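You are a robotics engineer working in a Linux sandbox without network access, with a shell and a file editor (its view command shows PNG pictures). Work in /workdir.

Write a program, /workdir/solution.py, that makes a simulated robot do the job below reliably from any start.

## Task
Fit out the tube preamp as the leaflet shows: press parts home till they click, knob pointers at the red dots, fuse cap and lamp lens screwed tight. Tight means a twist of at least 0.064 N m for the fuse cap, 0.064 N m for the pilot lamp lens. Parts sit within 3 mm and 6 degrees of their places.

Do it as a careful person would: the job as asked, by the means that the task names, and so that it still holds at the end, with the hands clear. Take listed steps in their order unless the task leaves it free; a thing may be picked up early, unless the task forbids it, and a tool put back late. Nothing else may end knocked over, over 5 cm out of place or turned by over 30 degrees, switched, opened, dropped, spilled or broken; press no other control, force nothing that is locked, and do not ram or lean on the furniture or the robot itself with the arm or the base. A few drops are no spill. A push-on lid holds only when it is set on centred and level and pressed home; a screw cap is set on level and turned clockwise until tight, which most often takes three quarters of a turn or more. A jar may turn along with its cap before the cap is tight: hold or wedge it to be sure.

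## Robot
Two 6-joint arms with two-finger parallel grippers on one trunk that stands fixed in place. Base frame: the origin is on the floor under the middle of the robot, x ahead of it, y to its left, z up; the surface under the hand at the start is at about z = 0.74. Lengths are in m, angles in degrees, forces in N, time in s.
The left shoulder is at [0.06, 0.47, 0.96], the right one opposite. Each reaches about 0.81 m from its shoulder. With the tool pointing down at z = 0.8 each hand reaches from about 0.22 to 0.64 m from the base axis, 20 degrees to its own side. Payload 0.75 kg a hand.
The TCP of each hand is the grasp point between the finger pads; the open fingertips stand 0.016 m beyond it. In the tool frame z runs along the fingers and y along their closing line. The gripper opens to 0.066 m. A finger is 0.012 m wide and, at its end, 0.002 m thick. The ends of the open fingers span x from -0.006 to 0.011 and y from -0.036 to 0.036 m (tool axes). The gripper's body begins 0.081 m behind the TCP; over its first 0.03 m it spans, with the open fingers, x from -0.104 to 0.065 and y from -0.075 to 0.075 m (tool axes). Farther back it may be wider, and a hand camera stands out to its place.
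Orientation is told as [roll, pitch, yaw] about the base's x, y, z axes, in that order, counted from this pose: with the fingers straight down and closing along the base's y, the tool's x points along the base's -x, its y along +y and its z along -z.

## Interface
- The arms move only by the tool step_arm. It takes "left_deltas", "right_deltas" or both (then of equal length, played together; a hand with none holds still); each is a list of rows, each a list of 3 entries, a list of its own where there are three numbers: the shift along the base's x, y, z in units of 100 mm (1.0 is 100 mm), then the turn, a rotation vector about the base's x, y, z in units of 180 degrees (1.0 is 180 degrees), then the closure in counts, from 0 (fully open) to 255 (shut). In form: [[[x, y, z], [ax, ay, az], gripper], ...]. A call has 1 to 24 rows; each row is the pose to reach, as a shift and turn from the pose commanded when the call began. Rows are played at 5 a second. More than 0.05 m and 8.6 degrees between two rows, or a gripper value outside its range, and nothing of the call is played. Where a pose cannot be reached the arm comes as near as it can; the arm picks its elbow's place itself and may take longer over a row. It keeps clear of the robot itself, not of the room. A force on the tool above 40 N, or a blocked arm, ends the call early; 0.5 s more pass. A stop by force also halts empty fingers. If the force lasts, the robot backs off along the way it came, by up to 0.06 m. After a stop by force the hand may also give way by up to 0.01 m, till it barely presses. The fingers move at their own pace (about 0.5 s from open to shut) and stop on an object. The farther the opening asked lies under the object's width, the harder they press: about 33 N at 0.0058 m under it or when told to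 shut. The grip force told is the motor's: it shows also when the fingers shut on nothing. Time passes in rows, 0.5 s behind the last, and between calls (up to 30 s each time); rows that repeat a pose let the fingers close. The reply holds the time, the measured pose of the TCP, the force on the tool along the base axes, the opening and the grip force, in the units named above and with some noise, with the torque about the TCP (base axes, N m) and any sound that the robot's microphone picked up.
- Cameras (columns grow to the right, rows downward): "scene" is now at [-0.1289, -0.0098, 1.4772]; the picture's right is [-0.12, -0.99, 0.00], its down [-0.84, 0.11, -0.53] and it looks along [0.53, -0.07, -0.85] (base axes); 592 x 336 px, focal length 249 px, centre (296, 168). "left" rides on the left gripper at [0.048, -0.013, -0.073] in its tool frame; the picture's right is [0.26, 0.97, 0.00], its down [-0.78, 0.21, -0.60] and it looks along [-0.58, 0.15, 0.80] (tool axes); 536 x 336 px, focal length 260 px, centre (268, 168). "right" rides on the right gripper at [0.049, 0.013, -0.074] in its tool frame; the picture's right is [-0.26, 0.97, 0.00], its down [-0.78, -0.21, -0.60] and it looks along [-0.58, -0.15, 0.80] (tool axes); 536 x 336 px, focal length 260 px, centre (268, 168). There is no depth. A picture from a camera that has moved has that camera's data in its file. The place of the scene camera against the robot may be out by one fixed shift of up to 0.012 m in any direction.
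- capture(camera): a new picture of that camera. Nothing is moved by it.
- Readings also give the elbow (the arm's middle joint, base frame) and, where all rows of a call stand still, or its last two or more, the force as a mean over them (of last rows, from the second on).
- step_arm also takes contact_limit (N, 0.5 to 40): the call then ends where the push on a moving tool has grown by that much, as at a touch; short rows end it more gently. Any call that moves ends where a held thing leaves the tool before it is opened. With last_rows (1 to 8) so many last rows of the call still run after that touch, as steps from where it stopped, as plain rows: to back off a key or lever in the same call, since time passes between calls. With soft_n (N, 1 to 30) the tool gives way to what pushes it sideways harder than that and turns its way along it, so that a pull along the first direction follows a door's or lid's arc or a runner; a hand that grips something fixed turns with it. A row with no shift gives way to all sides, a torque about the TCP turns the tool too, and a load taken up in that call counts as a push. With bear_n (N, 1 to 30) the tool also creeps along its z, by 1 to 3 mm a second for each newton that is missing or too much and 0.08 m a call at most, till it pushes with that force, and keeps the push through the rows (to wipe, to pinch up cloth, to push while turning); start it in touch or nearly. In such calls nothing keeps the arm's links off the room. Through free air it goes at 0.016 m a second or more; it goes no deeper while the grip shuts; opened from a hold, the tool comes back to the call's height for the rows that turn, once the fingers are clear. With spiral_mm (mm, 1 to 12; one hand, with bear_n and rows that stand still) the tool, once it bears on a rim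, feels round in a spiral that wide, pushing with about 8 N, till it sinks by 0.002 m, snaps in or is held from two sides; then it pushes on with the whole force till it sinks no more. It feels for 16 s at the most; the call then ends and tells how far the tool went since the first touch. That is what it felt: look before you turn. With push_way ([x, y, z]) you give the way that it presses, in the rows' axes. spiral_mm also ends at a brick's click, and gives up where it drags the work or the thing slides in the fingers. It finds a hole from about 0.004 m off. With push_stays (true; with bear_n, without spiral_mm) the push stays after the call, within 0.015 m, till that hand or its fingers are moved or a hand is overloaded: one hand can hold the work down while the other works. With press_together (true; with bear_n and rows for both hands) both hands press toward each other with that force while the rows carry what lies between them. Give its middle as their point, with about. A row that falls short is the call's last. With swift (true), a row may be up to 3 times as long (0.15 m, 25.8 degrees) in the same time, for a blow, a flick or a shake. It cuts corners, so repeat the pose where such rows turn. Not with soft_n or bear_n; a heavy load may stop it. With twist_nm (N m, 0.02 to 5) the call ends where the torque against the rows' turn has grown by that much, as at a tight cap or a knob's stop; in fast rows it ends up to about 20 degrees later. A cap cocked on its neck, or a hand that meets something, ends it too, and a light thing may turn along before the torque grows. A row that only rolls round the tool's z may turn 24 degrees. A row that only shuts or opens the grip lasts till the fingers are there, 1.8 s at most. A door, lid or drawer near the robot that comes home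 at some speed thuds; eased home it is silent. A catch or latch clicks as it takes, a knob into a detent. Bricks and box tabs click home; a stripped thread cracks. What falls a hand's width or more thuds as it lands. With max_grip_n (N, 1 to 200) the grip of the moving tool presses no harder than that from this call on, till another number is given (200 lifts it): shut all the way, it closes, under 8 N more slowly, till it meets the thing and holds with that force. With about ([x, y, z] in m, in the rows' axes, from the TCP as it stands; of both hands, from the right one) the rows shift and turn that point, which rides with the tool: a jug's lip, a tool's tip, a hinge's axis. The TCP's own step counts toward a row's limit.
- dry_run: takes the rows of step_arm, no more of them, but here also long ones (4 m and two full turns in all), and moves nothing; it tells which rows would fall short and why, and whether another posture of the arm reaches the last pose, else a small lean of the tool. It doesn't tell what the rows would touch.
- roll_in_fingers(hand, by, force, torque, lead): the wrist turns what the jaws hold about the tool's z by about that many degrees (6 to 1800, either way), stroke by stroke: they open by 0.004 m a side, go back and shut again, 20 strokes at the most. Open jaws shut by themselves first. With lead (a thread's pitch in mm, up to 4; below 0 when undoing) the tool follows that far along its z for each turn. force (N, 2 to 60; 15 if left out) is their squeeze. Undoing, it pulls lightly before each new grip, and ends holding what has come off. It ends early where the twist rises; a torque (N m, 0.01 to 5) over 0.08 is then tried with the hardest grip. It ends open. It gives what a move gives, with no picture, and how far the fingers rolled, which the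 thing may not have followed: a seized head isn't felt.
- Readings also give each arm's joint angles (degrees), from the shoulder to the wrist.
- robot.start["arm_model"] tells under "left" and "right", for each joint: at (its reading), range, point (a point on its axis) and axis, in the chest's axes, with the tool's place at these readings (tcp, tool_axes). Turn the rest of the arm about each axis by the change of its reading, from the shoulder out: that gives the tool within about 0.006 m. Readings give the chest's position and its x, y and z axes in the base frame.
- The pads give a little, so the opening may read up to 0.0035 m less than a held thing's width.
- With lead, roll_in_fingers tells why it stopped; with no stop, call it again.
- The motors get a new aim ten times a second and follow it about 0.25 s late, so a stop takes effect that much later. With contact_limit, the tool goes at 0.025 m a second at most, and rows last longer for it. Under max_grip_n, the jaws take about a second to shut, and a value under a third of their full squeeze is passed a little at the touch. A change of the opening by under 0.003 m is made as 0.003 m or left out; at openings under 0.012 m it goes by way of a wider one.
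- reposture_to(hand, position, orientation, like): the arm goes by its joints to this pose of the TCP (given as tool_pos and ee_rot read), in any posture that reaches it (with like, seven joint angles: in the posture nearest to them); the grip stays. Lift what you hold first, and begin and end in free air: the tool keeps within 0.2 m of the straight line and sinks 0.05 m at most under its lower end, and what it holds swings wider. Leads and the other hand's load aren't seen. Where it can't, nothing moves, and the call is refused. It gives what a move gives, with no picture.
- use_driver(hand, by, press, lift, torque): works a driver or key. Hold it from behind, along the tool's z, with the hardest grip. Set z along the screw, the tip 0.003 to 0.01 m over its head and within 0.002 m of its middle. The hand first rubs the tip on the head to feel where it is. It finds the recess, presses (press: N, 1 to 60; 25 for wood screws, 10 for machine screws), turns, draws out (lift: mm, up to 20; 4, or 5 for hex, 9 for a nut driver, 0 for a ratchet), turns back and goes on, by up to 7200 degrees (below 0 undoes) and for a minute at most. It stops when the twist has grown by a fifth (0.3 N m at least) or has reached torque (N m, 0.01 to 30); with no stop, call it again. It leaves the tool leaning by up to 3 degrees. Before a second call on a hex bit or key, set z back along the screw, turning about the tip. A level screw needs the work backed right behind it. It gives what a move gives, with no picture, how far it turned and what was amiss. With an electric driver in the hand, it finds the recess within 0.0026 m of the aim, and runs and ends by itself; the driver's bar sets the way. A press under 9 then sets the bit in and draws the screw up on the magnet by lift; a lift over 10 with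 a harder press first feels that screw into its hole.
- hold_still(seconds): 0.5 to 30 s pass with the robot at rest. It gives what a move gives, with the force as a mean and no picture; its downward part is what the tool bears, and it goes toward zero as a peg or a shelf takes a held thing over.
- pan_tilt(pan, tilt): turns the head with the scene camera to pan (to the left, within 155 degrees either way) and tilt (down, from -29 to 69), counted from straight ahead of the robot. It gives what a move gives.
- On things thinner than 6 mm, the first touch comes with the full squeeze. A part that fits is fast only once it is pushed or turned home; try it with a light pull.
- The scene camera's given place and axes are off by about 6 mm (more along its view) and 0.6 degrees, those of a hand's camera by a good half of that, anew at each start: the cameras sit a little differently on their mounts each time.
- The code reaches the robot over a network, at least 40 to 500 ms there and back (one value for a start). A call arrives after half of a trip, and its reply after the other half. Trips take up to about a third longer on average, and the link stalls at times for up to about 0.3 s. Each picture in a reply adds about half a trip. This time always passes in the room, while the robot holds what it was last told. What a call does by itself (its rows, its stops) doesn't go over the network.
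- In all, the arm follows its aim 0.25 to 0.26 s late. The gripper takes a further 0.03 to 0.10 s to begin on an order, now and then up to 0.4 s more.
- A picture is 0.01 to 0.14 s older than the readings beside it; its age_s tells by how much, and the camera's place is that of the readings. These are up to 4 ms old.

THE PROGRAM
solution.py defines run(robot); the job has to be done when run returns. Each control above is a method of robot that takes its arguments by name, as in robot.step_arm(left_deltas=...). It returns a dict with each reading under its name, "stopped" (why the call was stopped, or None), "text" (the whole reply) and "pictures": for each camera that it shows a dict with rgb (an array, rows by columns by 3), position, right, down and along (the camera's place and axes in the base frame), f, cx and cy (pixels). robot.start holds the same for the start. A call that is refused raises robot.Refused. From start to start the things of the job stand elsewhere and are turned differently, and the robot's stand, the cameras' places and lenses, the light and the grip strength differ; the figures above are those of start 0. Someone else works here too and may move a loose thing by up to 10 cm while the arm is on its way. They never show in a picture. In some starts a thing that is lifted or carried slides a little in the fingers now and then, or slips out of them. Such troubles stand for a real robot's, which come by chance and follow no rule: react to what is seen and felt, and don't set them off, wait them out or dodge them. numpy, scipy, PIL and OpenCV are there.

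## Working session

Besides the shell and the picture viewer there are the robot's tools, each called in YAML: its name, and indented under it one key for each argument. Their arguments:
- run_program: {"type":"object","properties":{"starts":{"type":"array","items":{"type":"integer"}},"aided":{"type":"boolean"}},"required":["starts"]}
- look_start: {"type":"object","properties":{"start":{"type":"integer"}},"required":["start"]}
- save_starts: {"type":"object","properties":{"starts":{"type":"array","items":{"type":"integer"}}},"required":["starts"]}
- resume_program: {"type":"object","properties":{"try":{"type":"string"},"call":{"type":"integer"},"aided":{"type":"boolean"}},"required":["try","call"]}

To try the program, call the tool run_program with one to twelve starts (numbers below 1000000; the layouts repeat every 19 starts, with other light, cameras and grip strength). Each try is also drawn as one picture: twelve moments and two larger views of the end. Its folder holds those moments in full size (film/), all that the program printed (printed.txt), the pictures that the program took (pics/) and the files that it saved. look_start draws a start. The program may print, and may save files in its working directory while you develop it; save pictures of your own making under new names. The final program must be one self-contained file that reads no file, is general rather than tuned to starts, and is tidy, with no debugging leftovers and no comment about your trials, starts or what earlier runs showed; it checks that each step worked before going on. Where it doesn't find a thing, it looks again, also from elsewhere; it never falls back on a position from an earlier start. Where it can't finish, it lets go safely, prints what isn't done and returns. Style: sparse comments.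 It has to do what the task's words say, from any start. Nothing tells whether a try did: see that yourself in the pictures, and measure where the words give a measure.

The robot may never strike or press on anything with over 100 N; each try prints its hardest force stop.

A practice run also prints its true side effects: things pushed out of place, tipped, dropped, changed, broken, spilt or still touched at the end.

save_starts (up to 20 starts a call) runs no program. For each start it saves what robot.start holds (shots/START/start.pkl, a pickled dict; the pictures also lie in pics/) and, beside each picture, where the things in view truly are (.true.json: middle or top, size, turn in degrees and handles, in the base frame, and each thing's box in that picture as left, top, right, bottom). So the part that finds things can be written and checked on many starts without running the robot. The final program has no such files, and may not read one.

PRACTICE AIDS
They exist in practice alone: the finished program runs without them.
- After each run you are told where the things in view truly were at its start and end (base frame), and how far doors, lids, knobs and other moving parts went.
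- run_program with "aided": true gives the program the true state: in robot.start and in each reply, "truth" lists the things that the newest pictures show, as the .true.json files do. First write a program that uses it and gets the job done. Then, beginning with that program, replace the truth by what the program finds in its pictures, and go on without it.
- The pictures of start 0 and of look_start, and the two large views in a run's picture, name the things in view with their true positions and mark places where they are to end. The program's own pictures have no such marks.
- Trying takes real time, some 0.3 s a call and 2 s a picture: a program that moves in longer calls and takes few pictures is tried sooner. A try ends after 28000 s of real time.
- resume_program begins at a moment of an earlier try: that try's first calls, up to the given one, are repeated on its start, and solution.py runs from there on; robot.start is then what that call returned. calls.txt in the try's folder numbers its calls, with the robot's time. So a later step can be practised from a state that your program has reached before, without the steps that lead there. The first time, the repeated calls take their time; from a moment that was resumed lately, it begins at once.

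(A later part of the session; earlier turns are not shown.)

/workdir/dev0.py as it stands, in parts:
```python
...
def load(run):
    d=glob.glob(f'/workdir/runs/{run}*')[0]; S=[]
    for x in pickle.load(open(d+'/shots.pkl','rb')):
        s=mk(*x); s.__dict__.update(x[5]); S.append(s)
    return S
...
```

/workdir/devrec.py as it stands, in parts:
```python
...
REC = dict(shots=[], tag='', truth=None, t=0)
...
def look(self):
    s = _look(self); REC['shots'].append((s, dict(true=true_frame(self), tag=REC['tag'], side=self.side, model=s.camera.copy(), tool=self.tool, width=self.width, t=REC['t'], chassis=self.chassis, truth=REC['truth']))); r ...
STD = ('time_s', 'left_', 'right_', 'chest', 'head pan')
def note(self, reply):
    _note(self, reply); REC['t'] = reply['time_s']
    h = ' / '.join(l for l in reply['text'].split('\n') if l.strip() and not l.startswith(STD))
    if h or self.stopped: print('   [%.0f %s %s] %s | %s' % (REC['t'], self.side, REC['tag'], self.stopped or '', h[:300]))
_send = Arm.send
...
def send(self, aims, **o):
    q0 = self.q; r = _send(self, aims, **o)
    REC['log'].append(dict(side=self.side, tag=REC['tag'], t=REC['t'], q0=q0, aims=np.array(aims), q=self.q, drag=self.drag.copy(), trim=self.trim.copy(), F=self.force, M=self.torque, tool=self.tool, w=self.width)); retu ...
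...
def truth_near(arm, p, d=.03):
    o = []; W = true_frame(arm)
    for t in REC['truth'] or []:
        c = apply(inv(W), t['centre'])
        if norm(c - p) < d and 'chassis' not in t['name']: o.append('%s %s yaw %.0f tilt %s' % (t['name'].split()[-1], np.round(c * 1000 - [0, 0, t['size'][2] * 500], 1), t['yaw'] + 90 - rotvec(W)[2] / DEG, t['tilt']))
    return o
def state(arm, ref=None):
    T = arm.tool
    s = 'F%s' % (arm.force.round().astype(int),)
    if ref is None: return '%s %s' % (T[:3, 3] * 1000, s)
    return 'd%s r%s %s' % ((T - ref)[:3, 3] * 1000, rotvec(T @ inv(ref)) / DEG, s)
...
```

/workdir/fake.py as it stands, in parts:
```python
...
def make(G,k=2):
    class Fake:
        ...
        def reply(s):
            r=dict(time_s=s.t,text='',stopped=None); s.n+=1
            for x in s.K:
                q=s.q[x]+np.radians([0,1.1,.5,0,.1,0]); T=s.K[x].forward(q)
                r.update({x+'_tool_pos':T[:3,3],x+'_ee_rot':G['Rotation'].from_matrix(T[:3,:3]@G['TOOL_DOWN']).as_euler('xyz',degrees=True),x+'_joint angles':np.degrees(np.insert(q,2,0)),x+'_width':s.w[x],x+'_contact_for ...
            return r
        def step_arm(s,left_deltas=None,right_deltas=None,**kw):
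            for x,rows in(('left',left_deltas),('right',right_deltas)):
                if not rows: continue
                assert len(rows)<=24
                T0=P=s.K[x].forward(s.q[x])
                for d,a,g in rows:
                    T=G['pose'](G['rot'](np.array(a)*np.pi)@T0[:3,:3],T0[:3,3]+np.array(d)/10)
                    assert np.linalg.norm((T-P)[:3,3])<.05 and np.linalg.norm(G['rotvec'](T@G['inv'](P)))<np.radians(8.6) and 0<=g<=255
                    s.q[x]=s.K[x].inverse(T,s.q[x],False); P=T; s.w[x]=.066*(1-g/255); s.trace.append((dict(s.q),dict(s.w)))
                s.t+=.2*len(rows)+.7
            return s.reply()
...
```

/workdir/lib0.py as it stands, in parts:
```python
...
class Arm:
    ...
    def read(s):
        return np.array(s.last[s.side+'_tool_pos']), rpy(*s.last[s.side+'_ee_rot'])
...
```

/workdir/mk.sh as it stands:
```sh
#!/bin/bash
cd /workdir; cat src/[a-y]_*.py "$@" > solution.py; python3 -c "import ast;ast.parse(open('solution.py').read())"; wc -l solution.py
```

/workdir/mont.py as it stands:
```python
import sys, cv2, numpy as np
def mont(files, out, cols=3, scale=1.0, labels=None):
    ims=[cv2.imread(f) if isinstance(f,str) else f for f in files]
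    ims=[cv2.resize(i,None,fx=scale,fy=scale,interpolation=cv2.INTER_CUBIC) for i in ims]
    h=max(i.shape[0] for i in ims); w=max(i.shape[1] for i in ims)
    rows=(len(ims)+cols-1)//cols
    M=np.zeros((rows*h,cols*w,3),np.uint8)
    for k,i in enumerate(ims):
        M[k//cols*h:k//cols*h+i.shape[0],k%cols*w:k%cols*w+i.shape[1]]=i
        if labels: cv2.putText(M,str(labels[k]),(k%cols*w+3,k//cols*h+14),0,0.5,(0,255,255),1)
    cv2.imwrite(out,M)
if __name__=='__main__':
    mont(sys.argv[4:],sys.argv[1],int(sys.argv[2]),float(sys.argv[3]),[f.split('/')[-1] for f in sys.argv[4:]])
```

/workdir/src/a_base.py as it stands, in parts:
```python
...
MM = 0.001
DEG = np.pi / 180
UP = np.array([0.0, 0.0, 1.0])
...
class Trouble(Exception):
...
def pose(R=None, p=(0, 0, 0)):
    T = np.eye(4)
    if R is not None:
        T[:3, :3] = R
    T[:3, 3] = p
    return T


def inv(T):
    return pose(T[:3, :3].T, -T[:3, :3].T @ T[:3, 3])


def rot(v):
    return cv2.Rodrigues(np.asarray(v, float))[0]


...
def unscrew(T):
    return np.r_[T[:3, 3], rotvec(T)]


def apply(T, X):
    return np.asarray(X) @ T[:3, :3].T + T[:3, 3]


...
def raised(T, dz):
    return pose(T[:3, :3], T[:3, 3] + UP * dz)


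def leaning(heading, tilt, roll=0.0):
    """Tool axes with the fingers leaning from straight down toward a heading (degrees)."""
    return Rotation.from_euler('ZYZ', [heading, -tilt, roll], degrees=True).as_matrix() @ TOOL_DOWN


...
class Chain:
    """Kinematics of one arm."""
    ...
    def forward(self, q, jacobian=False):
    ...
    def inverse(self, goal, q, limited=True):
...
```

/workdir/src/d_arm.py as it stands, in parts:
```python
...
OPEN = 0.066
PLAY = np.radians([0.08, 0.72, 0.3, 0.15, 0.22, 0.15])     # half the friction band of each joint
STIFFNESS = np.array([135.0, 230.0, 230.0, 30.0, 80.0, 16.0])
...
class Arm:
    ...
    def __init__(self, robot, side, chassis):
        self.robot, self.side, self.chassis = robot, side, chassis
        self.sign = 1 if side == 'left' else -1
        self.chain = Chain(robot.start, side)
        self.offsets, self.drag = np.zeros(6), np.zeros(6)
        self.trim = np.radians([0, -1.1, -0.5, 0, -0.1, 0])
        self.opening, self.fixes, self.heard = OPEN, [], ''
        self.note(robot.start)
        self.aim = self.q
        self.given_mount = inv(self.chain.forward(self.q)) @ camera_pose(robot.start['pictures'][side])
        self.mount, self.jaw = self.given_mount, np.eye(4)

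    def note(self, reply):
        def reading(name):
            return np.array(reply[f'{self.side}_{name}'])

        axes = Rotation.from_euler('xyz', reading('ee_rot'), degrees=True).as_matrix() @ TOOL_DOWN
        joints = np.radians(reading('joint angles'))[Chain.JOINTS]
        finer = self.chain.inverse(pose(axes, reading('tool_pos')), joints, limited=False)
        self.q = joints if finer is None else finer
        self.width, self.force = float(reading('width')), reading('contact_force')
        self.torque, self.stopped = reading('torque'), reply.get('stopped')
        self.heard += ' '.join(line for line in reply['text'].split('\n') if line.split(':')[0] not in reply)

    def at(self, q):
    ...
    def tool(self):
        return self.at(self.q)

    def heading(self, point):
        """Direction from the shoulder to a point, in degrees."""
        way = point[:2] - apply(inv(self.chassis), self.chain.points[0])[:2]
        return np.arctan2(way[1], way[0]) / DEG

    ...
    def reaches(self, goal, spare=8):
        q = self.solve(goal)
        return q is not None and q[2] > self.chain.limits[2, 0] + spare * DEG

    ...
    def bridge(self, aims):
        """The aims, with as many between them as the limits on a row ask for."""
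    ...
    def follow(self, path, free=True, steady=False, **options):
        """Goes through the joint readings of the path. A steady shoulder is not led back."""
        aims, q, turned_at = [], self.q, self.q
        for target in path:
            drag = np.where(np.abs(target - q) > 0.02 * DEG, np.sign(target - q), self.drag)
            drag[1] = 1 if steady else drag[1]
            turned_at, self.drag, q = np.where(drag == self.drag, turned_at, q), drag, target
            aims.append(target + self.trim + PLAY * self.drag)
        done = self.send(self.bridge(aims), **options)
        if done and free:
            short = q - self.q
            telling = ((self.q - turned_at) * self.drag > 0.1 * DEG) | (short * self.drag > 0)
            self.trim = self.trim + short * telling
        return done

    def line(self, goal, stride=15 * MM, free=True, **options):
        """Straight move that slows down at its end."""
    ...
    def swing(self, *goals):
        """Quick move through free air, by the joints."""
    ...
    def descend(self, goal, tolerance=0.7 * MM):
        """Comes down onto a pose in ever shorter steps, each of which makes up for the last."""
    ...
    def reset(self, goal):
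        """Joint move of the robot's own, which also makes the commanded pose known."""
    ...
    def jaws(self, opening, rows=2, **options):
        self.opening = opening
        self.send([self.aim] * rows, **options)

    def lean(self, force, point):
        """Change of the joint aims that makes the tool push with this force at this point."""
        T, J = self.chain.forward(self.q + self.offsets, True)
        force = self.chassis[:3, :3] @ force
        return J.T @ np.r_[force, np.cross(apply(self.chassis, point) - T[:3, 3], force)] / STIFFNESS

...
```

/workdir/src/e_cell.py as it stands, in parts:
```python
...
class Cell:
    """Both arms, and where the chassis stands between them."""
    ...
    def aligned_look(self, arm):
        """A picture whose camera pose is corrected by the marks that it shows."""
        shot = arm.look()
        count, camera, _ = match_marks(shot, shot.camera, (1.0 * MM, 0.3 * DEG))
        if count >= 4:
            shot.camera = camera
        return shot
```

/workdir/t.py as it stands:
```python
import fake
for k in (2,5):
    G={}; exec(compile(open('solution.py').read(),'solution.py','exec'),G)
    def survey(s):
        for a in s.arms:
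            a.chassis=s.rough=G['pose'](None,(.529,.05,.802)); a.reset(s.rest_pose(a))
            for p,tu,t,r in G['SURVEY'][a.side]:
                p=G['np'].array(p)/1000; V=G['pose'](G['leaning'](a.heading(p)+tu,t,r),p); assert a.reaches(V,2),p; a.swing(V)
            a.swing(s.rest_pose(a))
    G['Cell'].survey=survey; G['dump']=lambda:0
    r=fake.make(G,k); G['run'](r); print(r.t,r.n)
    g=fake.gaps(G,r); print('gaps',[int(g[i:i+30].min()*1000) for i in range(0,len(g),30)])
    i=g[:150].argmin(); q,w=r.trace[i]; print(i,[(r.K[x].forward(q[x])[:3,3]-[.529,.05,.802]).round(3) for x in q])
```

View /workdir/v/a.png

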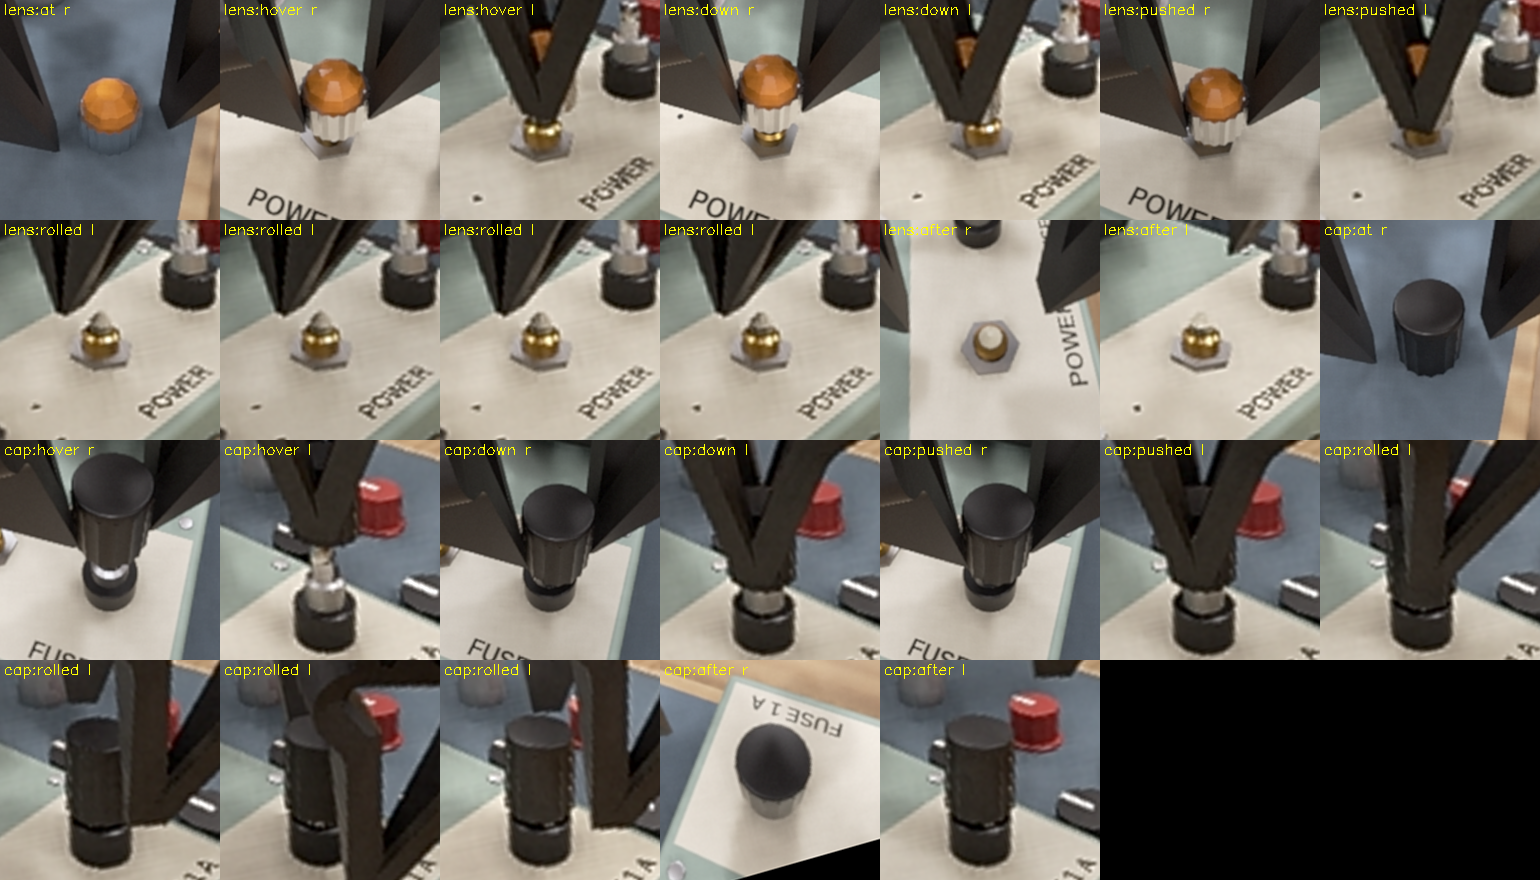

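```bash
cd /workdir && cat > lg.py <<'EOF'
from dev0 import *
np.set_printoptions(precision=2,suppress=True,linewidth=220,sign=' ',floatmode='fixed')
L=pickle.load(open(glob.glob(f'runs/{sys.argv[1]}*')[0]+'/log.pkl','rb'))
pa={}
for l in L:
    a=l['aims'][-1]; s=l['side']
    if any(l['tag'].startswith(t) for t in sys.argv[3:]) and s[0]==sys.argv[2]:
        f=lambda v: ' '.join('%5.2f'%np.clip(x,-9.9,9.9) for x in v/DEG)
        print('%-12s %2d'%(l['tag'],len(l['aims'])),'da',f(a-pa.get(s,a)),'| dq',f(l['q']-l['q0']),'| a-q',f(a-l['q']),'| tr',f(l['trim'][1:3]),np.round(l['F']).astype(int))
    pa[s]=a
EOF
python3 lg.py 010_start2 l rect xfmr
```

```text
rect:pre     12 da -9.90  9.90 -9.90  9.90 -9.90 -9.90 | dq -9.90  9.90 -9.90  9.90 -9.90 -9.90 | a-q -0.16 -0.47 -0.56  0.42 -0.74 -0.08 | tr -0.37 -0.61 [-16   3   1]
rect:pre      3 da -0.17 -2.04  6.04  1.58 -5.83 -1.69 | dq -0.10 -0.14  5.26  1.37 -5.98 -0.96 | a-q -0.23 -2.37  0.22  0.64 -0.59 -0.81 | tr -1.19 -0.26 [20 -5 -4]
rect:pre      3 da -0.07  2.63  1.18  1.09 -2.42 -1.82 | dq -0.21  0.59  1.72  1.73 -2.94 -2.40 | a-q -0.09 -0.34 -0.33  0.00 -0.07 -0.23 | tr -1.65 -0.08 [ 1  0  5]
rect:at       3 da  0.54  4.24 -3.46 -0.66 -0.82  0.65 | dq  0.29  4.15 -2.70 -0.79 -0.98  0.65 | a-q  0.16 -0.25 -1.09  0.13  0.09 -0.23 | tr -1.06 -0.63 [-14   4   3]
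rect:at       3 da  0.09  0.85  0.02  1.10 -0.76 -1.05 | dq  0.20  1.20 -0.76  0.46 -0.02 -0.72 | a-q  0.05 -0.60 -0.30  0.78 -0.65 -0.55 | tr -0.97 -0.79 [-8  2  4]
rect:at       2 da -0.27  0.14  1.48  0.58 -1.30 -0.31 | dq -0.08 -0.02  1.03  1.07 -1.19 -0.86 | a-q -0.14 -0.44  0.15  0.30 -0.76 -0.00 | tr -1.32 -0.00 [ 0  1  4]
rect:at       1 da -0.03  0.46 -0.70 -0.64 -0.44  0.68 | dq -0.02  0.49  0.14 -0.45 -0.70  0.37 | a-q -0.16 -0.46 -0.70  0.11 -0.50  0.30 | tr -1.16 -0.15 [-14   3   4]
rect:at       1 da -0.01  0.31 -0.20  0.58 -0.10 -0.49 | dq -0.04  0.16  0.02  0.11 -0.27 -0.05 | a-q -0.13 -0.32 -0.92  0.58 -0.33 -0.13 | tr -1.18 -0.40 [-14   3   4]
rect:at       3 da  0.00  0.00  0.00  0.00  0.00  0.00 | dq -0.04  0.17 -0.28  0.40  0.04 -0.08 | a-q -0.09 -0.49 -0.64  0.18 -0.38 -0.05 | tr -1.04 -0.62 [-18   2   4]
rect:shut     4 da -0.07 -2.75 -0.54 -0.64  2.16  1.09 | dq -0.06 -0.70 -0.40 -0.15  1.67  0.66 | a-q -0.10 -2.54 -0.78 -0.30  0.12  0.38 | tr -1.04 -0.62 [ 3 -1 -8]
rect:shut     6 da  0.00 -5.96 -2.87 -3.18  7.95  3.49 | dq -0.11 -6.06 -2.72 -3.41  8.11  3.70 | a-q  0.02 -2.44 -0.93 -0.08 -0.05  0.18 | tr -1.82 -0.48 [ 3 -1 -8]
rect:lift    11 da  9.90  9.90 -9.90 -9.90  9.90  9.90 | dq  9.90  9.90 -9.90 -9.90  9.90  9.90 | a-q  0.26 -0.44 -0.96 -0.67 -0.08  0.86 | tr -1.72 -0.63 [-17  17  -1]
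rect:hover    4 da  0.08  0.94  2.32 -0.86 -2.56  1.14 | dq  0.28  0.89  2.36 -1.52 -2.89  2.09 | a-q  0.06 -0.39 -1.00 -0.01  0.25 -0.10 | tr -1.16 -0.66 [ 4 -3  4]
rect:hover    1 da -0.36  0.25 -0.67  0.85  0.01 -1.08 | dq -0.06  0.07 -0.09  0.43 -0.12 -0.65 | a-q -0.25 -0.21 -1.58  0.41  0.39 -0.53 | tr -1.11 -1.30 [-16  16   1]
rect:hover    2 da -0.14  0.30  0.92  0.06 -0.31 -0.03 | dq -0.24  0.56  0.33  0.42  0.11 -0.50 | a-q -0.15 -0.47 -0.99  0.04 -0.02 -0.06 | tr -0.93 -1.30 [-18  17   0]
rect:hover    1 da  0.26 -0.10  0.35 -0.73 -0.89  0.89 | dq  0.01  0.08 -0.05  0.01 -0.54  0.15 | a-q  0.10 -0.65 -0.60 -0.69 -0.38  0.68 | tr -1.19 -1.29 [-2  1  2]
rect:down     2 da  0.09  0.13  0.65 -0.50 -0.74  0.53 | dq  0.05  0.07  0.47 -0.99 -0.91  1.17 | a-q  0.15 -0.59 -0.41 -0.20 -0.21  0.04 | tr -1.19 -0.90 [ 0  0  3]
rect:down     2 da  0.00  0.13  0.23 -0.05 -0.35  0.08 | dq -0.02 -0.05  0.47 -0.07 -0.41  0.11 | a-q  0.17 -0.41 -0.65 -0.18 -0.15  0.01 | tr -1.19 -0.90 [ 4 -3  4]
rect:down     2 da -0.00  0.13  0.22 -0.05 -0.35  0.08 | dq  0.03 -0.00  0.10 -0.12 -0.28  0.14 | a-q  0.14 -0.27 -0.53 -0.12 -0.22 -0.05 | tr -1.19 -0.90 [-4  4  5]
rect:down     2 da -0.00  0.14  0.21 -0.05 -0.34  0.08 | dq  0.00  0.16 -0.28  0.02 -0.10 -0.09 | a-q  0.14 -0.30 -0.05 -0.19 -0.46  0.12 | tr -1.19 -0.90 [-7  8  6]
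rect:down     2 da -0.00  0.14  0.20 -0.05 -0.34  0.08 | dq  0.02  0.03  0.03 -0.16 -0.24  0.08 | a-q  0.11 -0.18  0.12 -0.08 -0.56  0.13 | tr -1.19 -0.90 [-12  11   7]
rect:pushed   4 da -0.09  0.75 -0.11 -0.13  1.06  0.39 | dq  0.08  0.09 -0.08 -0.36 -0.18  0.00 | a-q -0.05  0.48  0.08  0.15  0.68  0.51 | tr -1.19 -0.90 [ 0  0  9]
rect:pushed   4 da  0.08  1.13  0.53 -0.00  0.27  0.00 | dq  0.05  0.26 -0.55 -0.16  0.56  0.22 | a-q -0.02  1.34  1.16  0.30  0.39  0.29 | tr -1.19 -0.90 [-9 10 16]
rect:pushed   2 da  0.05 -2.53 -2.05 -0.85 -0.54  0.23 | dq  0.09 -0.07  0.07 -0.39 -0.41  0.55 | a-q -0.06 -1.12 -0.97 -0.15  0.25 -0.03 | tr -1.19 -0.90 [ 10 -10   0]
rect:pushed   4 da  0.09 -1.48 -0.63 -0.63 -0.92  0.56 | dq  0.02 -0.22 -1.18 -0.59 -0.20  0.33 | a-q  0.00 -2.38 -0.42 -0.20 -0.47  0.20 | tr -1.19 -0.90 [ 0  1 -6]
rect:pushed   2 da  0.02  1.19 -0.48 -0.35  0.32  0.33 | dq -0.00  0.04 -0.32 -0.25  0.04  0.22 | a-q  0.03 -1.23 -0.58 -0.30 -0.20  0.31 | tr -1.19 -0.90 [-10  11  -2]
rect:pushed   2 da  0.00  0.00  0.00  0.00  0.00  0.00 | dq -0.01 -0.04 -0.03 -0.00 -0.12  0.08 | a-q  0.04 -1.18 -0.55 -0.30 -0.07  0.23 | tr -1.19 -0.90 [ 10 -10   1]
rect:pushed   4 da  0.33 -5.44  3.02  0.02  1.80 -0.01 | dq  0.20 -4.28  3.14 -0.24  1.24  0.06 | a-q  0.16 -2.34 -0.67 -0.04  0.48  0.16 | tr -1.19 -0.90 [ 21 -21  -3]
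rect:after    6 da -3.14  1.67 -7.82  9.90  6.78 -9.90 | dq -2.76 -0.47 -6.98  9.90  6.78 -9.90 | a-q -0.22 -0.19 -1.51  0.49  0.48 -0.42 | tr -1.62 -0.97 [-18  15  -2]
xfmr:pre     10 da -9.90 -9.90  9.90  3.52  1.33 -9.90 | dq -9.90  9.90 -9.90  2.95  1.79 -9.90 | a-q -0.07 -0.31 -1.18  0.03  0.29  0.12 | tr -0.91 -1.21 [-16   4   0]
xfmr:pre      4 da  0.23  1.14  5.75 -0.49 -6.69  0.03 | dq -0.00  1.50  4.21 -0.32 -5.79  0.10 | a-q  0.17 -0.67  0.36 -0.14 -0.61  0.06 | tr -1.03 -0.88 [ 1  0  4]
xfmr:pre      3 da  0.08  1.18  2.13  0.56 -3.19 -0.28 | dq  0.09  1.02  2.43  0.03 -3.45 -0.11 | a-q  0.15 -0.50  0.05  0.39 -0.35 -0.11 | tr -1.39  0.06 [ 1  0  4]
xfmr:at       3 da  0.08  3.19 -1.63  0.32 -2.04 -0.27 | dq  0.06  3.09 -0.92  0.63 -1.94 -0.47 | a-q  0.18 -0.40 -0.65  0.09 -0.45  0.09 | tr -1.22 -0.25 [-13   5   3]
xfmr:at       3 da  0.01  0.84  0.74 -0.55 -1.09  0.42 | dq  0.05  0.96 -0.05 -0.43 -1.21  0.26 | a-q  0.14 -0.52  0.14 -0.03 -0.33  0.25 | tr -1.12 -0.35 [ 0  0  5]
xfmr:at       2 da -0.16  0.35  0.32  0.52 -0.48 -0.50 | dq  0.03  0.18  0.63  0.13 -0.66  0.12 | a-q -0.05 -0.35 -0.17  0.36 -0.15 -0.36 | tr -1.24 -0.16 [ 1  0  4]
xfmr:at       1 da -0.06  0.46 -0.84  0.11 -0.18 -0.35 | dq -0.00  0.51 -0.27  0.33 -0.12 -0.71 | a-q -0.11 -0.40 -0.74  0.15 -0.22  0.00 | tr -1.07 -0.47 [-15   4   3]
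xfmr:at       1 da -0.06  0.15  0.68 -0.50 -0.30  0.64 | dq -0.12  0.32  0.12 -0.25 -0.37  0.34 | a-q -0.04 -0.57 -0.18 -0.09 -0.14  0.31 | tr -1.12 -0.44 [-9  4  3]
xfmr:at       3 da  0.00  0.00  0.00  0.00  0.00  0.00 | dq  0.02  0.01  0.08 -0.06 -0.19  0.26 | a-q -0.07 -0.58 -0.27 -0.03  0.05  0.05 | tr -1.29 -0.48 [ 4 -2  4]
xfmr:shut     4 da  0.02 -2.86 -0.89 -0.17  2.05  0.42 | dq  0.02 -1.14 -0.26 -0.12  1.71  0.36 | a-q -0.07 -2.31 -0.90 -0.08  0.39  0.10 | tr -1.29 -0.48 [ 9 -3 -8]
xfmr:shut     6 da -0.02 -5.29 -3.56 -0.39  8.52  0.43 | dq -0.02 -5.23 -3.21 -0.33  8.48  0.34 | a-q -0.07 -2.37 -1.25 -0.14  0.42  0.20 | tr -1.59 -0.60 [ 4 -1 -9]
xfmr:lift     8 da  9.90  9.90 -9.90 -6.21  9.90  9.90 | dq  9.90  9.90 -9.90 -6.02  9.90  9.90 | a-q  0.22 -1.12  0.04 -0.33 -0.47  0.42 | tr -1.65 -0.95 [-20  15  -2]
xfmr:hover    4 da  0.13 -0.01  4.02 -0.23 -3.64  0.35 | dq  0.17  0.42  4.79 -0.33 -4.24  0.85 | a-q  0.18 -1.55 -0.72 -0.24  0.13 -0.08 | tr -1.84  0.34 [ 9 -7 -1]
xfmr:hover    1 da -0.20 -0.09  0.13  0.36 -0.80 -0.70 | dq  0.05  0.06 -0.57 -0.12 -0.25 -0.65 | a-q -0.07 -1.70 -0.02  0.24 -0.41 -0.13 | tr -2.27 -1.02 [12 -8  0]
xfmr:hover    1 da -0.09  0.03  0.79  0.17 -0.65  0.56 | dq  0.00  0.04  0.84  0.07 -0.86  0.36 | a-q -0.16 -1.72 -0.08  0.35 -0.20  0.07 | tr -2.27 -0.32 [ 13 -10  -2]
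xfmr:hover    1 da -0.09  0.01 -0.62  0.11  0.60 -0.39 | dq -0.09 -0.09  0.35  0.23  0.02 -0.08 | a-q -0.16 -1.62 -1.05  0.22  0.38 -0.24 | tr -2.27 -0.38 [-2  2 -4]
xfmr:hover    1 da -0.00  0.01 -0.34 -0.43  0.09 -0.01 | dq -0.17 -0.14 -0.61  0.09  0.63 -0.27 | a-q  0.01 -1.46 -0.77 -0.29 -0.16  0.02 | tr -2.27 -0.75 [-11   7  -4]
xfmr:hover    1 da  0.33  0.10  0.91 -0.21 -1.03  0.56 | dq  0.26  0.06 -0.09 -0.47 -0.51  0.48 | a-q  0.09 -1.42  0.23 -0.03 -0.68  0.11 | tr -2.18 -0.47 [ 9 -7  1]
xfmr:down     2 da -0.08  0.08  0.53  0.25 -0.25 -0.21 | dq -0.01  0.05  0.67 -0.00 -0.41  0.04 | a-q  0.02 -1.39  0.10  0.22 -0.52 -0.14 | tr -2.14 -0.07 [ 9 -6  1]
xfmr:down     2 da  0.00  0.10  0.28 -0.01 -0.38  0.02 | dq  0.01 -0.02  0.12 -0.01 -0.09  0.02 | a-q  0.01 -1.27  0.26  0.22 -0.80 -0.13 | tr -2.14 -0.07 [-4  3  0]
xfmr:down     2 da  0.00  0.11  0.27 -0.01 -0.38  0.02 | dq -0.02  0.06 -0.07  0.02 -0.20 -0.10 | a-q  0.03 -1.22  0.60  0.19 -0.98 -0.01 | tr -2.14 -0.07 [ 2 -1  2]
xfmr:down     2 da  0.00  0.11  0.26 -0.01 -0.37  0.02 | dq  0.01 -0.05  0.19  0.03 -0.44  0.13 | a-q  0.03 -1.06  0.67  0.15 -0.91 -0.12 | tr -2.14 -0.07 [ 15 -10   8]
xfmr:down     2 da  0.00  0.12  0.25 -0.01 -0.36  0.02 | dq  0.01 -0.10  0.22 -0.03 -0.32  0.05 | a-q  0.02 -0.85  0.70  0.17 -0.96 -0.15 | tr -2.14 -0.07 [ 2 -1  6]
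xfmr:pushed   4 da -0.01  0.39  0.07  0.05  0.98  0.10 | dq -0.00 -0.32  0.68 -0.00 -0.57 -0.04 | a-q  0.01 -0.13  0.09  0.23  0.59 -0.01 | tr -2.14 -0.07 [ 5 -3  7]
xfmr:pushed   4 da -0.00  0.64  1.22  0.10 -0.30 -0.04 | dq -0.02 -0.10  0.23  0.09 -0.06 -0.24 | a-q  0.03  0.61  1.08  0.24  0.35  0.19 | tr -2.14 -0.07 [ 14 -10  16]
xfmr:pushed   2 da -0.02 -2.75 -1.15 -0.12 -0.81 -0.23 | dq  0.01  0.04 -0.13 -0.06  0.19 -0.08 | a-q -0.00 -2.18  0.06  0.18 -0.65  0.03 | tr -2.14 -0.07 [ 6 -4 -3]
xfmr:pushed   4 da  0.01 -1.33 -0.78 -0.13 -0.21 -0.07 | dq  0.02 -0.62 -0.19  0.03 -0.39  0.03 | a-q -0.01 -2.89 -0.53  0.02 -0.47 -0.07 | tr -2.14 -0.07 [ 5 -4 -8]
xfmr:pushed   2 da  0.02  0.74  0.47  0.10  0.01  0.03 | dq  0.00 -0.21  0.38 -0.04 -0.47  0.07 | a-q  0.01 -1.94 -0.45  0.16  0.01 -0.11 | tr -2.14 -0.07 [ 15 -11  -2]
xfmr:pushed   2 da  0.00  0.00  0.00  0.00  0.00  0.00 | dq  0.00  0.00 -0.00 -0.00  0.00 -0.00 | a-q  0.01 -1.94 -0.45  0.16  0.01 -0.11 | tr -2.14 -0.07 [14 -9 -2]
xfmr:pushed   4 da  0.16 -3.97 -0.52  0.17  3.40 -0.22 | dq  0.02 -3.21 -0.82  0.07  3.85 -0.15 | a-q  0.14 -2.70 -0.15  0.26 -0.44 -0.18 | tr -2.14 -0.07 [10 -7 -6]
xfmr:after    6 da -1.04 -9.90  9.90  3.24 -9.90 -9.78 | dq -0.67 -9.90  9.90  3.10 -9.90 -9.58 | a-q -0.23 -2.31  0.00  0.40 -0.45 -0.38 | tr -1.98  0.15 [ 18 -14  -2]
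```

```bash
cd /workdir && cat > lg2.py <<'EOF'
from dev0 import *
for run,k in (('010_start2',2),('010_start5',5)):
    st=pickle.load(open(f'shots/{k}/start.pkl','rb'))
    L=pickle.load(open(glob.glob(f'runs/{run}*')[0]+'/log.pkl','rb'))
    for side in('left','right'):
        ch=Chain(st,side); R=[]
        for l in L:
            if l['side']!=side or 'rolled' in l['tag'] or l['tag'] in('lens:after','cap:after'): continue
            T,J=ch.forward(l['q'],True); tau=J.T@np.r_[l['F'],l['M']]
            # gravity levers: wrist point & elbow
            g=J[2]; Tw=T[:3,3]-.16*T[:3,2]; gw=np.array([J[2,j]+np.cross(J[3:,j],Tw-T[:3,3])[2] for j in range(6)])
            R.append((l['aims'][-1]-l['q'],tau,gw,l['q']-l['q0'],g,l['tag']))
        if len(R)<20: continue
        aq,tau,gw,dq,g=[np.array([r[i] for r in R]) for i in range(5)]; free=np.array([not r[5].endswith(('down','pushed')) for r in R])
        print(run,side,len(R))
        for j in range(6):
            A=np.c_[tau[:,j],np.ones(len(R)),gw[:,j]*(j in(1,2,4))]; c=np.linalg.lstsq(A,aq[:,j]/DEG,rcond=None)[0]; res=aq[:,j]/DEG-A@c
            up=free&(dq[:,j]>.4*DEG); dn=free&(dq[:,j]<-.4*DEG)
            print(' j',j,'K %.0f'%(-1/c[0]/DEG),'c',c[1:],'res %.2f'%res.std(),'| + tau',np.percentile(tau[up,j],[10,50,90]),'aq',np.percentile(aq[up,j]/DEG,[10,50,90]),'| - tau',np.percentile(tau[dn,j],[10,50,90]),'aq',np.percentile(aq[dn,j]/DEG,[10,50,90]))
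EOF
python3 lg2.py
```

```text
010_start2 left 100
 j 0 K 1021 c [0.02 0.  ] res 0.12 | + tau [-1.23 -0.49  0.06] aq [0.07 0.14 0.23] | - tau [-0.05  0.47  0.63] aq [-0.24 -0.21 -0.12]
 j 1 K 273 c [0.28 2.43] res 0.65 | + tau [-2.53 -0.31  2.25] aq [-0.69 -0.4  -0.23] | - tau [0.53 1.46 4.52] aq [-2.42 -2.07 -1.12]
 j 2 K 471 c [0.2  1.97] res 0.48 | + tau [-3.98 -2.09 -1.07] aq [-0.37 -0.09  0.15] | - tau [1.13 3.17 4.46] aq [-1.24 -0.77 -0.05]
 j 3 K 95 c [0.04 0.  ] res 0.24 | + tau [-0.18  0.01  0.11] aq [-0.01  0.33  0.62] | - tau [-0.11  0.05  0.16] aq [-0.34 -0.04  0.06]
 j 4 K 1217 c [0.04 8.19] res 0.50 | + tau [-1.6   0.56  4.12] aq [-0.1   0.16  0.46] | - tau [-3.1  -0.16  2.66] aq [-0.68 -0.35  0.08]
 j 5 K -112 c [-0.02  0.  ] res 0.26 | + tau [-0.01  0.02  0.07] aq [-0.12  0.2   0.4 ] | - tau [-0.09 -0.04  0.08] aq [-0.55 -0.14  0.11]
010_start2 right 54
 j 0 K 9047 c [-0.02  0.  ] res 0.13 | + tau [-1.12 -0.52  0.46] aq [0.07 0.11 0.12] | - tau [-0.6   0.08  0.46] aq [-0.19 -0.14 -0.07]
 j 1 K 253 c [-0.94  0.18] res 0.55 | + tau [-3.    0.14  1.69] aq [-0.58 -0.38 -0.25] | - tau [-0.19  0.6   4.05] aq [-2.39 -1.72 -1.26]
 j 2 K 361 c [-0.89 -1.8 ] res 0.46 | + tau [-3.66 -2.99 -2.49] aq [-0.29  0.11  0.33] | - tau [2.05 3.33 5.23] aq [-1.01 -0.9  -0.53]
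 j 3 K 95 c [0.03 0.  ] res 0.28 | + tau [-0.22 -0.03  0.09] aq [-0.17  0.05  0.48] | - tau [-0.08  0.05  0.43] aq [-0.23 -0.06  0.41]
 j 4 K 549 c [-0.02  3.71] res 0.57 | + tau [-2.66  0.1   4.44] aq [-0.41 -0.01  0.2 ] | - tau [-1.85 -0.46  2.49] aq [-0.64 -0.33 -0.07]
 j 5 K 126 c [-0.05  0.  ] res 0.28 | + tau [-0.06  0.03  0.08] aq [-0.4  -0.06  0.28] | - tau [-0.09 -0.06  0.06] aq [-0.33 -0.04  0.31]
010_start5 right 122
 j 0 K 928 c [-0.  0.] res 0.12 | + tau [-1.58 -0.09  0.21] aq [0.06 0.12 0.18] | - tau [-0.29  0.18  0.97] aq [-0.29 -0.13 -0.02]
 j 1 K 350 c [-0.89 -0.31] res 0.75 | + tau [-2.7  -0.02  2.57] aq [-0.61 -0.29 -0.1 ] | - tau [-0.3   2.8   3.45] aq [-2.24 -1.94 -1.69]
 j 2 K 539 c [-1.22 -3.15] res 0.49 | + tau [-4.06 -2.18 -1.28] aq [-0.5  -0.08  0.16] | - tau [1.84 4.43 6.11] aq [-1.33 -0.98 -0.68]
 j 3 K 81 c [0. 0.] res 0.17 | + tau [-0.16 -0.04  0.02] aq [-0.14  0.05  0.21] | - tau [-0.    0.08  0.27] aq [-0.36 -0.23  0.02]
 j 4 K -4880 c [0.02 5.58] res 0.41 | + tau [-1.01  2.8   5.07] aq [-0.16  0.23  0.43] | - tau [-2.15 -0.46  2.22] aq [-0.46 -0.18  0.23]
 j 5 K -67 c [0.01 0.  ] res 0.24 | + tau [-0.02  0.03  0.07] aq [0.02 0.26 0.47] | - tau [-0.08 -0.06  0.03] aq [-0.3  -0.05  0.17]
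```

```bash
cd /workdir && python3 - <<'EOF'
s=open('src/d_arm.py').read()
s=s.replace("PLAY = np.radians([0.08, 0.72, 0.3, 0.15, 0.22, 0.15])     # half the friction band of each joint",
"""PLAY = np.radians([0.12, 0.8, 0.38, 0.14, 0.22, 0.15])     # half the friction band of each joint
SAG = np.radians([0, -1.17, -0.48, 0, -0.08, 0])           # the middle of that band
SAG_RANGE = np.radians([0.15, 0.35, 0.45, 0.35, 0.35, 0.35])""")
s=s.replace("self.trim = np.radians([0, -1.1, -0.5, 0, -0.1, 0])","self.trim = SAG")
s=s.replace("            self.trim = self.trim + short * telling","            self.trim = SAG + np.clip(self.trim - SAG + 0.6 * short * telling, -SAG_RANGE, SAG_RANGE)")
s=s.replace("        self.heard += ' '.join(line for line in reply['text'].split('\\n') if line.split(':')[0] not in reply)","        self.heard += str(reply.get('heard', ''))")
open('src/d_arm.py','w').write(s)
s=open('devrec.py').read()
s=s.replace("STD = ('time_s', 'left_', 'right_', 'chest', 'head pan')","STD = ('time_s', 'left_', 'right_', 'chest', 'head pan', 'left joints', 'right joints', 'stops so')")
s=s.replace("    if h or self.stopped: print('   [%.0f %s %s] %s | %s' % (REC['t'], self.side, REC['tag'], self.stopped or '', h[:300]))","    if h: print('   [%.0f %s] %s%s' % (REC['t'], REC['tag'], 'STOP ' * bool(self.stopped), h[:400]))")
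open('devrec.py','w').write(s)
EOF
cat > exp5.py <<'EOF'

def plan(arm, pts, h=None):
    h = np.mean([arm.heading(p) for p in pts]) if h is None else h
    for t in range(0, 50, 2):
        R = leaning(h, t)
        if all(arm.reaches(pose(R, p), 10) for p in pts): print('tilt', t, 'heading %.0f' % h); return R
    raise Trouble('no reach')

def bear(arm, force, **o):
    arm.send([arm.aim] * 2, bear_n=force, push_way=[0, 0, -1], **o)

def one(c, arm, name, src, dst, grip, dia, entry, seat, lift, force=18, off=(0, 0), screwit=False, squeeze=200, heading=None, turn=0):
    src = np.array(src) * MM; dst = np.array([dst[0] + off[0], dst[1] + off[1], seat]) * MM
    g = UP * grip * MM; up = lambda p, z: np.r_[p[:2], z * MM]
    print('=====', name, off, end=' ')
    R = plan(arm, [src + g, up(src, lift) + g, dst + g, up(dst, lift) + g], heading)
    REC['tag'] = name + ':pre'
    arm.opening = OPEN
    arm.swing(pose(leaning(arm.heading(src), 35), up(src, 95)))
    G = pose(R, src + g)
    back = raised(G @ pose(None, (0, 0, -0.015)), .03)
    arm.line(raised(back, .02)); arm.look()
    arm.opening = min(OPEN, dia * MM + .016)
    arm.line(back); arm.look(); print('truth', truth_near(arm, src + g / 2))
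    if screwit: G = G @ pose(None, (.003, 0, 0))
    REC['tag'] = name + ':at'; arm.line(raised(G, .02)); arm.descend(G, MM); print(state(arm, G)); arm.look()
    arm.jaws(0, 3, max_grip_n=squeeze); print('shut', state(arm, G), arm.width); REC['tag'] = name + ':shut'; arm.look()
    held = inv(arm.tool) @ pose(None, src)
    arm.line(raised(arm.tool, .018), 4 * MM)
    at = lambda p: pose(None, p) @ inv(held)
    arm.line(at(up(src, lift))); REC['tag'] = name + ':lift'; arm.look()
    if arm.width < .002: arm.jaws(OPEN); return
    at = lambda p: pose(rot(UP * turn * DEG), p) @ inv(held)
    arm.swing(at(up(dst, lift)))
    REC['tag'] = name + ':high'; c.aligned_look(arm)
    T = at(up(dst, entry + 4)); REC['tag'] = name + ':hover'; arm.descend(T); print('settled', state(arm, T))
    c.aligned_look(arm); print('truth', truth_near(arm, up(dst, entry) + g / 2))
    E = at(dst); REC['tag'] = name + ':down'
    if name == 'fuse':
        arm.line(E, 3 * MM, steady=True, free=False)
    else:
        if entry - seat > 15: arm.line(raised(E, .008), 4 * MM, steady=True, free=False); print('down', state(arm, E))
        bear(arm, force, spiral_mm=4); print('spiral', state(arm, E))
    c.aligned_look(arm); print('truth', truth_near(arm, dst + g / 2)); REC['tag'] = name + ':pushed'
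    if screwit:
        for k in range(5):
            for j in range(2):
                T0 = arm.tool; P = (arm.tool @ held)[:3, 3] if k == 0 else dst; A = arm.chain.forward(arm.aim); P = apply(arm.chassis, P)
                P = P + (A - arm.chain.forward(arm.q))[:3, 3] + (arm.chain.forward(arm.q) - arm.chain.forward(arm.q + arm.offsets))[:3, 3]
                aims = [arm.aim]
                for a in range(1, 11):
                    aims.append(arm.aim + [0, 0, 0, 0, 0, a * 7.5 * DEG * SPIN[0]] if k else arm.chain.inverse(pose(None, P) @ pose(rot(-UP * a * 7.5 * DEG)) @ pose(None, -P) @ A, aims[-1], False))
                arm.send(aims[1:], twist_nm=.12); print('turned', state(arm, T0), arm.torque * 100, arm.width)
                if k == 0: SPIN[0] = np.sign(aims[-1][5] - aims[0][5])
                c.aligned_look(arm); print('truth', truth_near(arm, dst + g / 2))
                if arm.stopped: break
            arm.jaws(dia * MM + .012, max_grip_n=200)
            if k == 0:
                arm.line(raised(arm.tool, .04)); V = pose(leaning(arm.heading(dst) + 70, 0), dst + g) @ pose(None, (.003, 0, 0)); arm.reset(raised(V, .05)); c.aligned_look(arm); print('truth', truth_near(arm, dst + g / 2))
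                arm.line(raised(V, .02)); arm.descend(V, MM); q5 = arm.aim[5]
            else: arm.send(arm.bridge([np.r_[arm.aim[:5], q5]]))
            print('back', state(arm, V)); REC['tag'] = name + ':rolled'; c.aligned_look(arm)
            if k < 4: arm.jaws(0, 3, max_grip_n=(15, 15, 200, 200)[k])
    else:
        arm.send([arm.aim - arm.lean(-UP * force, dst) * t for t in (.5, 1)]); print('relaxed', state(arm, E))
    arm.jaws(min(OPEN, dia * MM + .014), max_grip_n=200); print('open', state(arm, E))
    arm.line(raised(arm.tool @ pose(None, (0, 0, -.015)), .03), free=False); REC['tag'] = name + ':after'; c.aligned_look(arm); print('truth', truth_near(arm, dst + g / 2))
    arm.reset(pose(leaning(arm.heading(dst), 35), up(arm.tool[:3, 3], 130)))
SPIN = [1]
def run(robot):
    c = Cell(robot); c.survey()
    for a in c.arms: print(len(a.fixes), a.offsets / DEG, unscrew(inv(a.given_mount) @ a.mount) * np.repeat([1000, 57.3], 3), 'jaw', a.jaw[:3, 3] * 1000)
    L, R = c.arms
    mode = int(round(robot.start['left_tool_pos'][0] * 1e4))
    if abs(mode - 4087) > 6:
        one(c, L, 'rect', (153, 268, -43), (62, -22), 48, 32, 8, 1, 35)
        one(c, L, 'xfmr', (90, 230, -43), (62, 50), 38, 36, 8, 1, 35, off=(2, 0))
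        one(c, L, 'xfmr', (90, 305, -43), (62, 115), 38, 36, 8, 1, 35, off=(0, 2.5))
        one(c, L, 'tube', (20, 235, -43), (2, -22), 34, 21, 8, 1, 35, off=(-2, 0))
        one(c, L, 'tube', (-40, 235, -43), (2, 28), 34, 21, 8, 1, 35, off=(2, 2))
        one(c, L, 'tube', (20, 300, -43), (2, 78), 34, 21, 8, 1, 35, off=(0, -3), turn=20)
    if abs(mode - 4580) > 6:
        one(c, R, 'knob', (-50, -275, -50), (-62, -30), 21, 26, 12, 3, 55, heading=22.5)
        one(c, R, 'knob', (-50, -215, -50), (-62, 20), 21, 30, 12, 3, 55, heading=45, off=(2, 0))
        one(c, R, 'fuse', (-50, -335, -50), (-58, -131), 38, 6, 20, 11, 45, force=0, squeeze=12)
        one(c, R, 'cap', (15, -335, -50), (-58, -131), 22, 21, 32, 16, 55, force=5, screwit=True)
        one(c, R, 'lens', (88, -335, -50), (-58, -83), 19, 20, 14, 4, 55, force=5, screwit=True)
EOF
./mk.sh exp5.py devrec.py; python3 t.py 2>&1 | grep -v "^truth" | cut -c1-130 | grep -i -A12 "====\|Trace\|gaps" | grep -v "^d\|^shut\|^sett\|^open\|^relax\|^spir" | head -50
```

```text
805 solution.py
===== rect (0, 0) tilt 32 heading -27
===== xfmr (2, 0) tilt 18 heading -27
===== xfmr (0, 2.5) tilt 8 heading -21
===== tube (-2, 0) tilt 18 heading -32
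===== tube (2, 2) tilt 8 heading -31
===== tube (0, -3) tilt 0 heading -25
182.1 113
gaps [101, 101, 36, 3, 150, 210, 114, 188, 533, 471, 473, 501, 465, 457, 449, 465, 516]
105 [array([-0.1,  0. ,  0.1]), array([-0.2, -0.1,  0.2])]
0 [0. 0. 0. 0. 0. 0.] [ 0.  0.  0. -0. -0.  0.] jaw [0. 0. 0.]
0 [0. 0. 0. 0. 0. 0.] [ 0.  0.  0. -0. -0. -0.] jaw [0. 0. 0.]
===== knob (0, 0) tilt 18 heading 22
===== knob (2, 0) tilt 28 heading 45
===== fuse (0, 0) tilt 0 heading 34
===== cap (0, 0) tilt 0 heading 32
===== lens (0, 0) tilt 4 heading 33
163.70000000000002 97
gaps [92, 92, 32, 3, 138, 210, 114, 181, 393, 354, 344, 441, 441, 455, 481, 478]
102 [array([-0.1, -0. ,  0.1]), array([-0.2, -0.1,  0.2])]
```

```bash
cd /workdir && sed -i 's/s.w\[x\]=.066\*(1-g\/255);/s.w[x]=max(.02,.066*(1-g\/255));/' fake.py && python3 t.py 2>&1 | grep -v "^truth" | cut -c1-130 | grep -v "^d\|^shut\|^sett\|^open\|^relax\|^spir" | tail -48
```

```text
gaps [101, 101, 36, 3, 150, 210, 114, 188, 473, 222, 297, 308, 288, 485, 348, 463, 231, 202, 412, 247, 325, 305, 286]
105 [array([-0.1,  0. ,  0.1]), array([-0.2, -0.1,  0.2])]
0 [0. 0. 0. 0. 0. 0.] [ 0.  0.  0. -0. -0.  0.] jaw [0. 0. 0.]
0 [0. 0. 0. 0. 0. 0.] [ 0.  0.  0. -0. -0. -0.] jaw [0. 0. 0.]
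===== knob (0, 0) tilt 18 heading 22
===== knob (2, 0) tilt 28 heading 45
===== fuse (0, 0) tilt 0 heading 34
===== cap (0, 0) tilt 0 heading 32
turned d[-1.5  1.1  0. ] r[ -1.6  -1.5 -75. ] F[0 0 0] [0 0 0] 0.02
turned d[ 1.5  1.4 -0. ] r[ -1.6  -1.5 -75. ] F[0 0 0] [0 0 0] 0.02
back d[-3.  -1.5 -7.3] r[-0.8  0.5  0. ] F[0 0 0]
turned d[ 0.1 -0.1  0. ] r[ -0.6  -1.  -75. ] F[0 0 0] [0 0 0] 0.02
turned d[-0.  -0.1  0. ] r[ -0.6  -1.  -75. ] F[0 0 0] [0 0 0] 0.02
back d[-3.  -1.5 -7.3] r[-0.8  0.5  0. ] F[0 0 0]
turned d[ 0.1 -0.1  0. ] r[ -0.6  -1.  -75. ] F[0 0 0] [0 0 0] 0.02
turned d[-0.  -0.1  0. ] r[ -0.6  -1.  -75. ] F[0 0 0] [0 0 0] 0.02
back d[-3.  -1.5 -7.3] r[-0.8  0.5  0. ] F[0 0 0]
turned d[ 0.1 -0.1  0. ] r[ -0.6  -1.  -75. ] F[0 0 0] [0 0 0] 0.02
turned d[-0.  -0.1  0. ] r[ -0.6  -1.  -75. ] F[0 0 0] [0 0 0] 0.02
back d[-3.  -1.5 -7.3] r[-0.8  0.5  0. ] F[0 0 0]
turned d[ 0.1 -0.1  0. ] r[ -0.6  -1.  -75. ] F[0 0 0] [0 0 0] 0.02
turned d[-0.  -0.1  0. ] r[ -0.6  -1.  -75. ] F[0 0 0] [0 0 0] 0.02
back d[-3.  -1.5 -7.3] r[-0.8  0.5  0. ] F[0 0 0]
===== lens (0, 0) tilt 4 heading 33
Traceback (most recent call last):
  File "solution.py", line 803, in run
    try: _run(Spy(robot))
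         ~~~~^^^^^^^^^^^^
  File "solution.py", line 753, in run
    one(c, R, 'lens', (88, -335, -50), (-58, -83), 19, 20, 14, 4, 55, force=5, screwit=True)
    ~~~^^^^^^^^^^^^^^^^^^^^^^^^^^^^^^^^^^^^^^^^^^^^^^^^^^^^^^^^^^^^^^^^^^^^^^^^^^^^^^^^^^^^^
  File "solution.py", line 719, in one
    arm.send(aims[1:], twist_nm=.12); print('turned', state(arm, T0), arm.torque * 100, arm.width)
    ~~~~~~~~^^^^^^^^^^^^^^^^^^^^^^^^
  File "solution.py", line 771, in send
    q0 = self.q; r = _send(self, aims, **o)
                     ~~~~~^^^^^^^^^^^^^^^^^
  File "solution.py", line 443, in send
    for T in map(self.chain.forward, batch)]
             ~~~^^^^^^^^^^^^^^^^^^^^^^^^^^^
  File "solution.py", line 111, in forward
    for point, axis, angle in zip(self.points, self.axes, q - self.zero):
                                                          ~~^~~~~~~~~~~
TypeError: unsupported operand type(s) for -: 'NoneType' and 'float'

308.8999999999999 182
gaps [92, 92, 32, 3, 138, 210, 114, 181, 393, 164, 143, 233, 113, 232, 251, 246, 456, 246, 230, 242, 242, 242, 242, 242, 242, 220,
102 [array([-0.1, -0. ,  0.1]), array([-0.2, -0.1,  0.2])]
```

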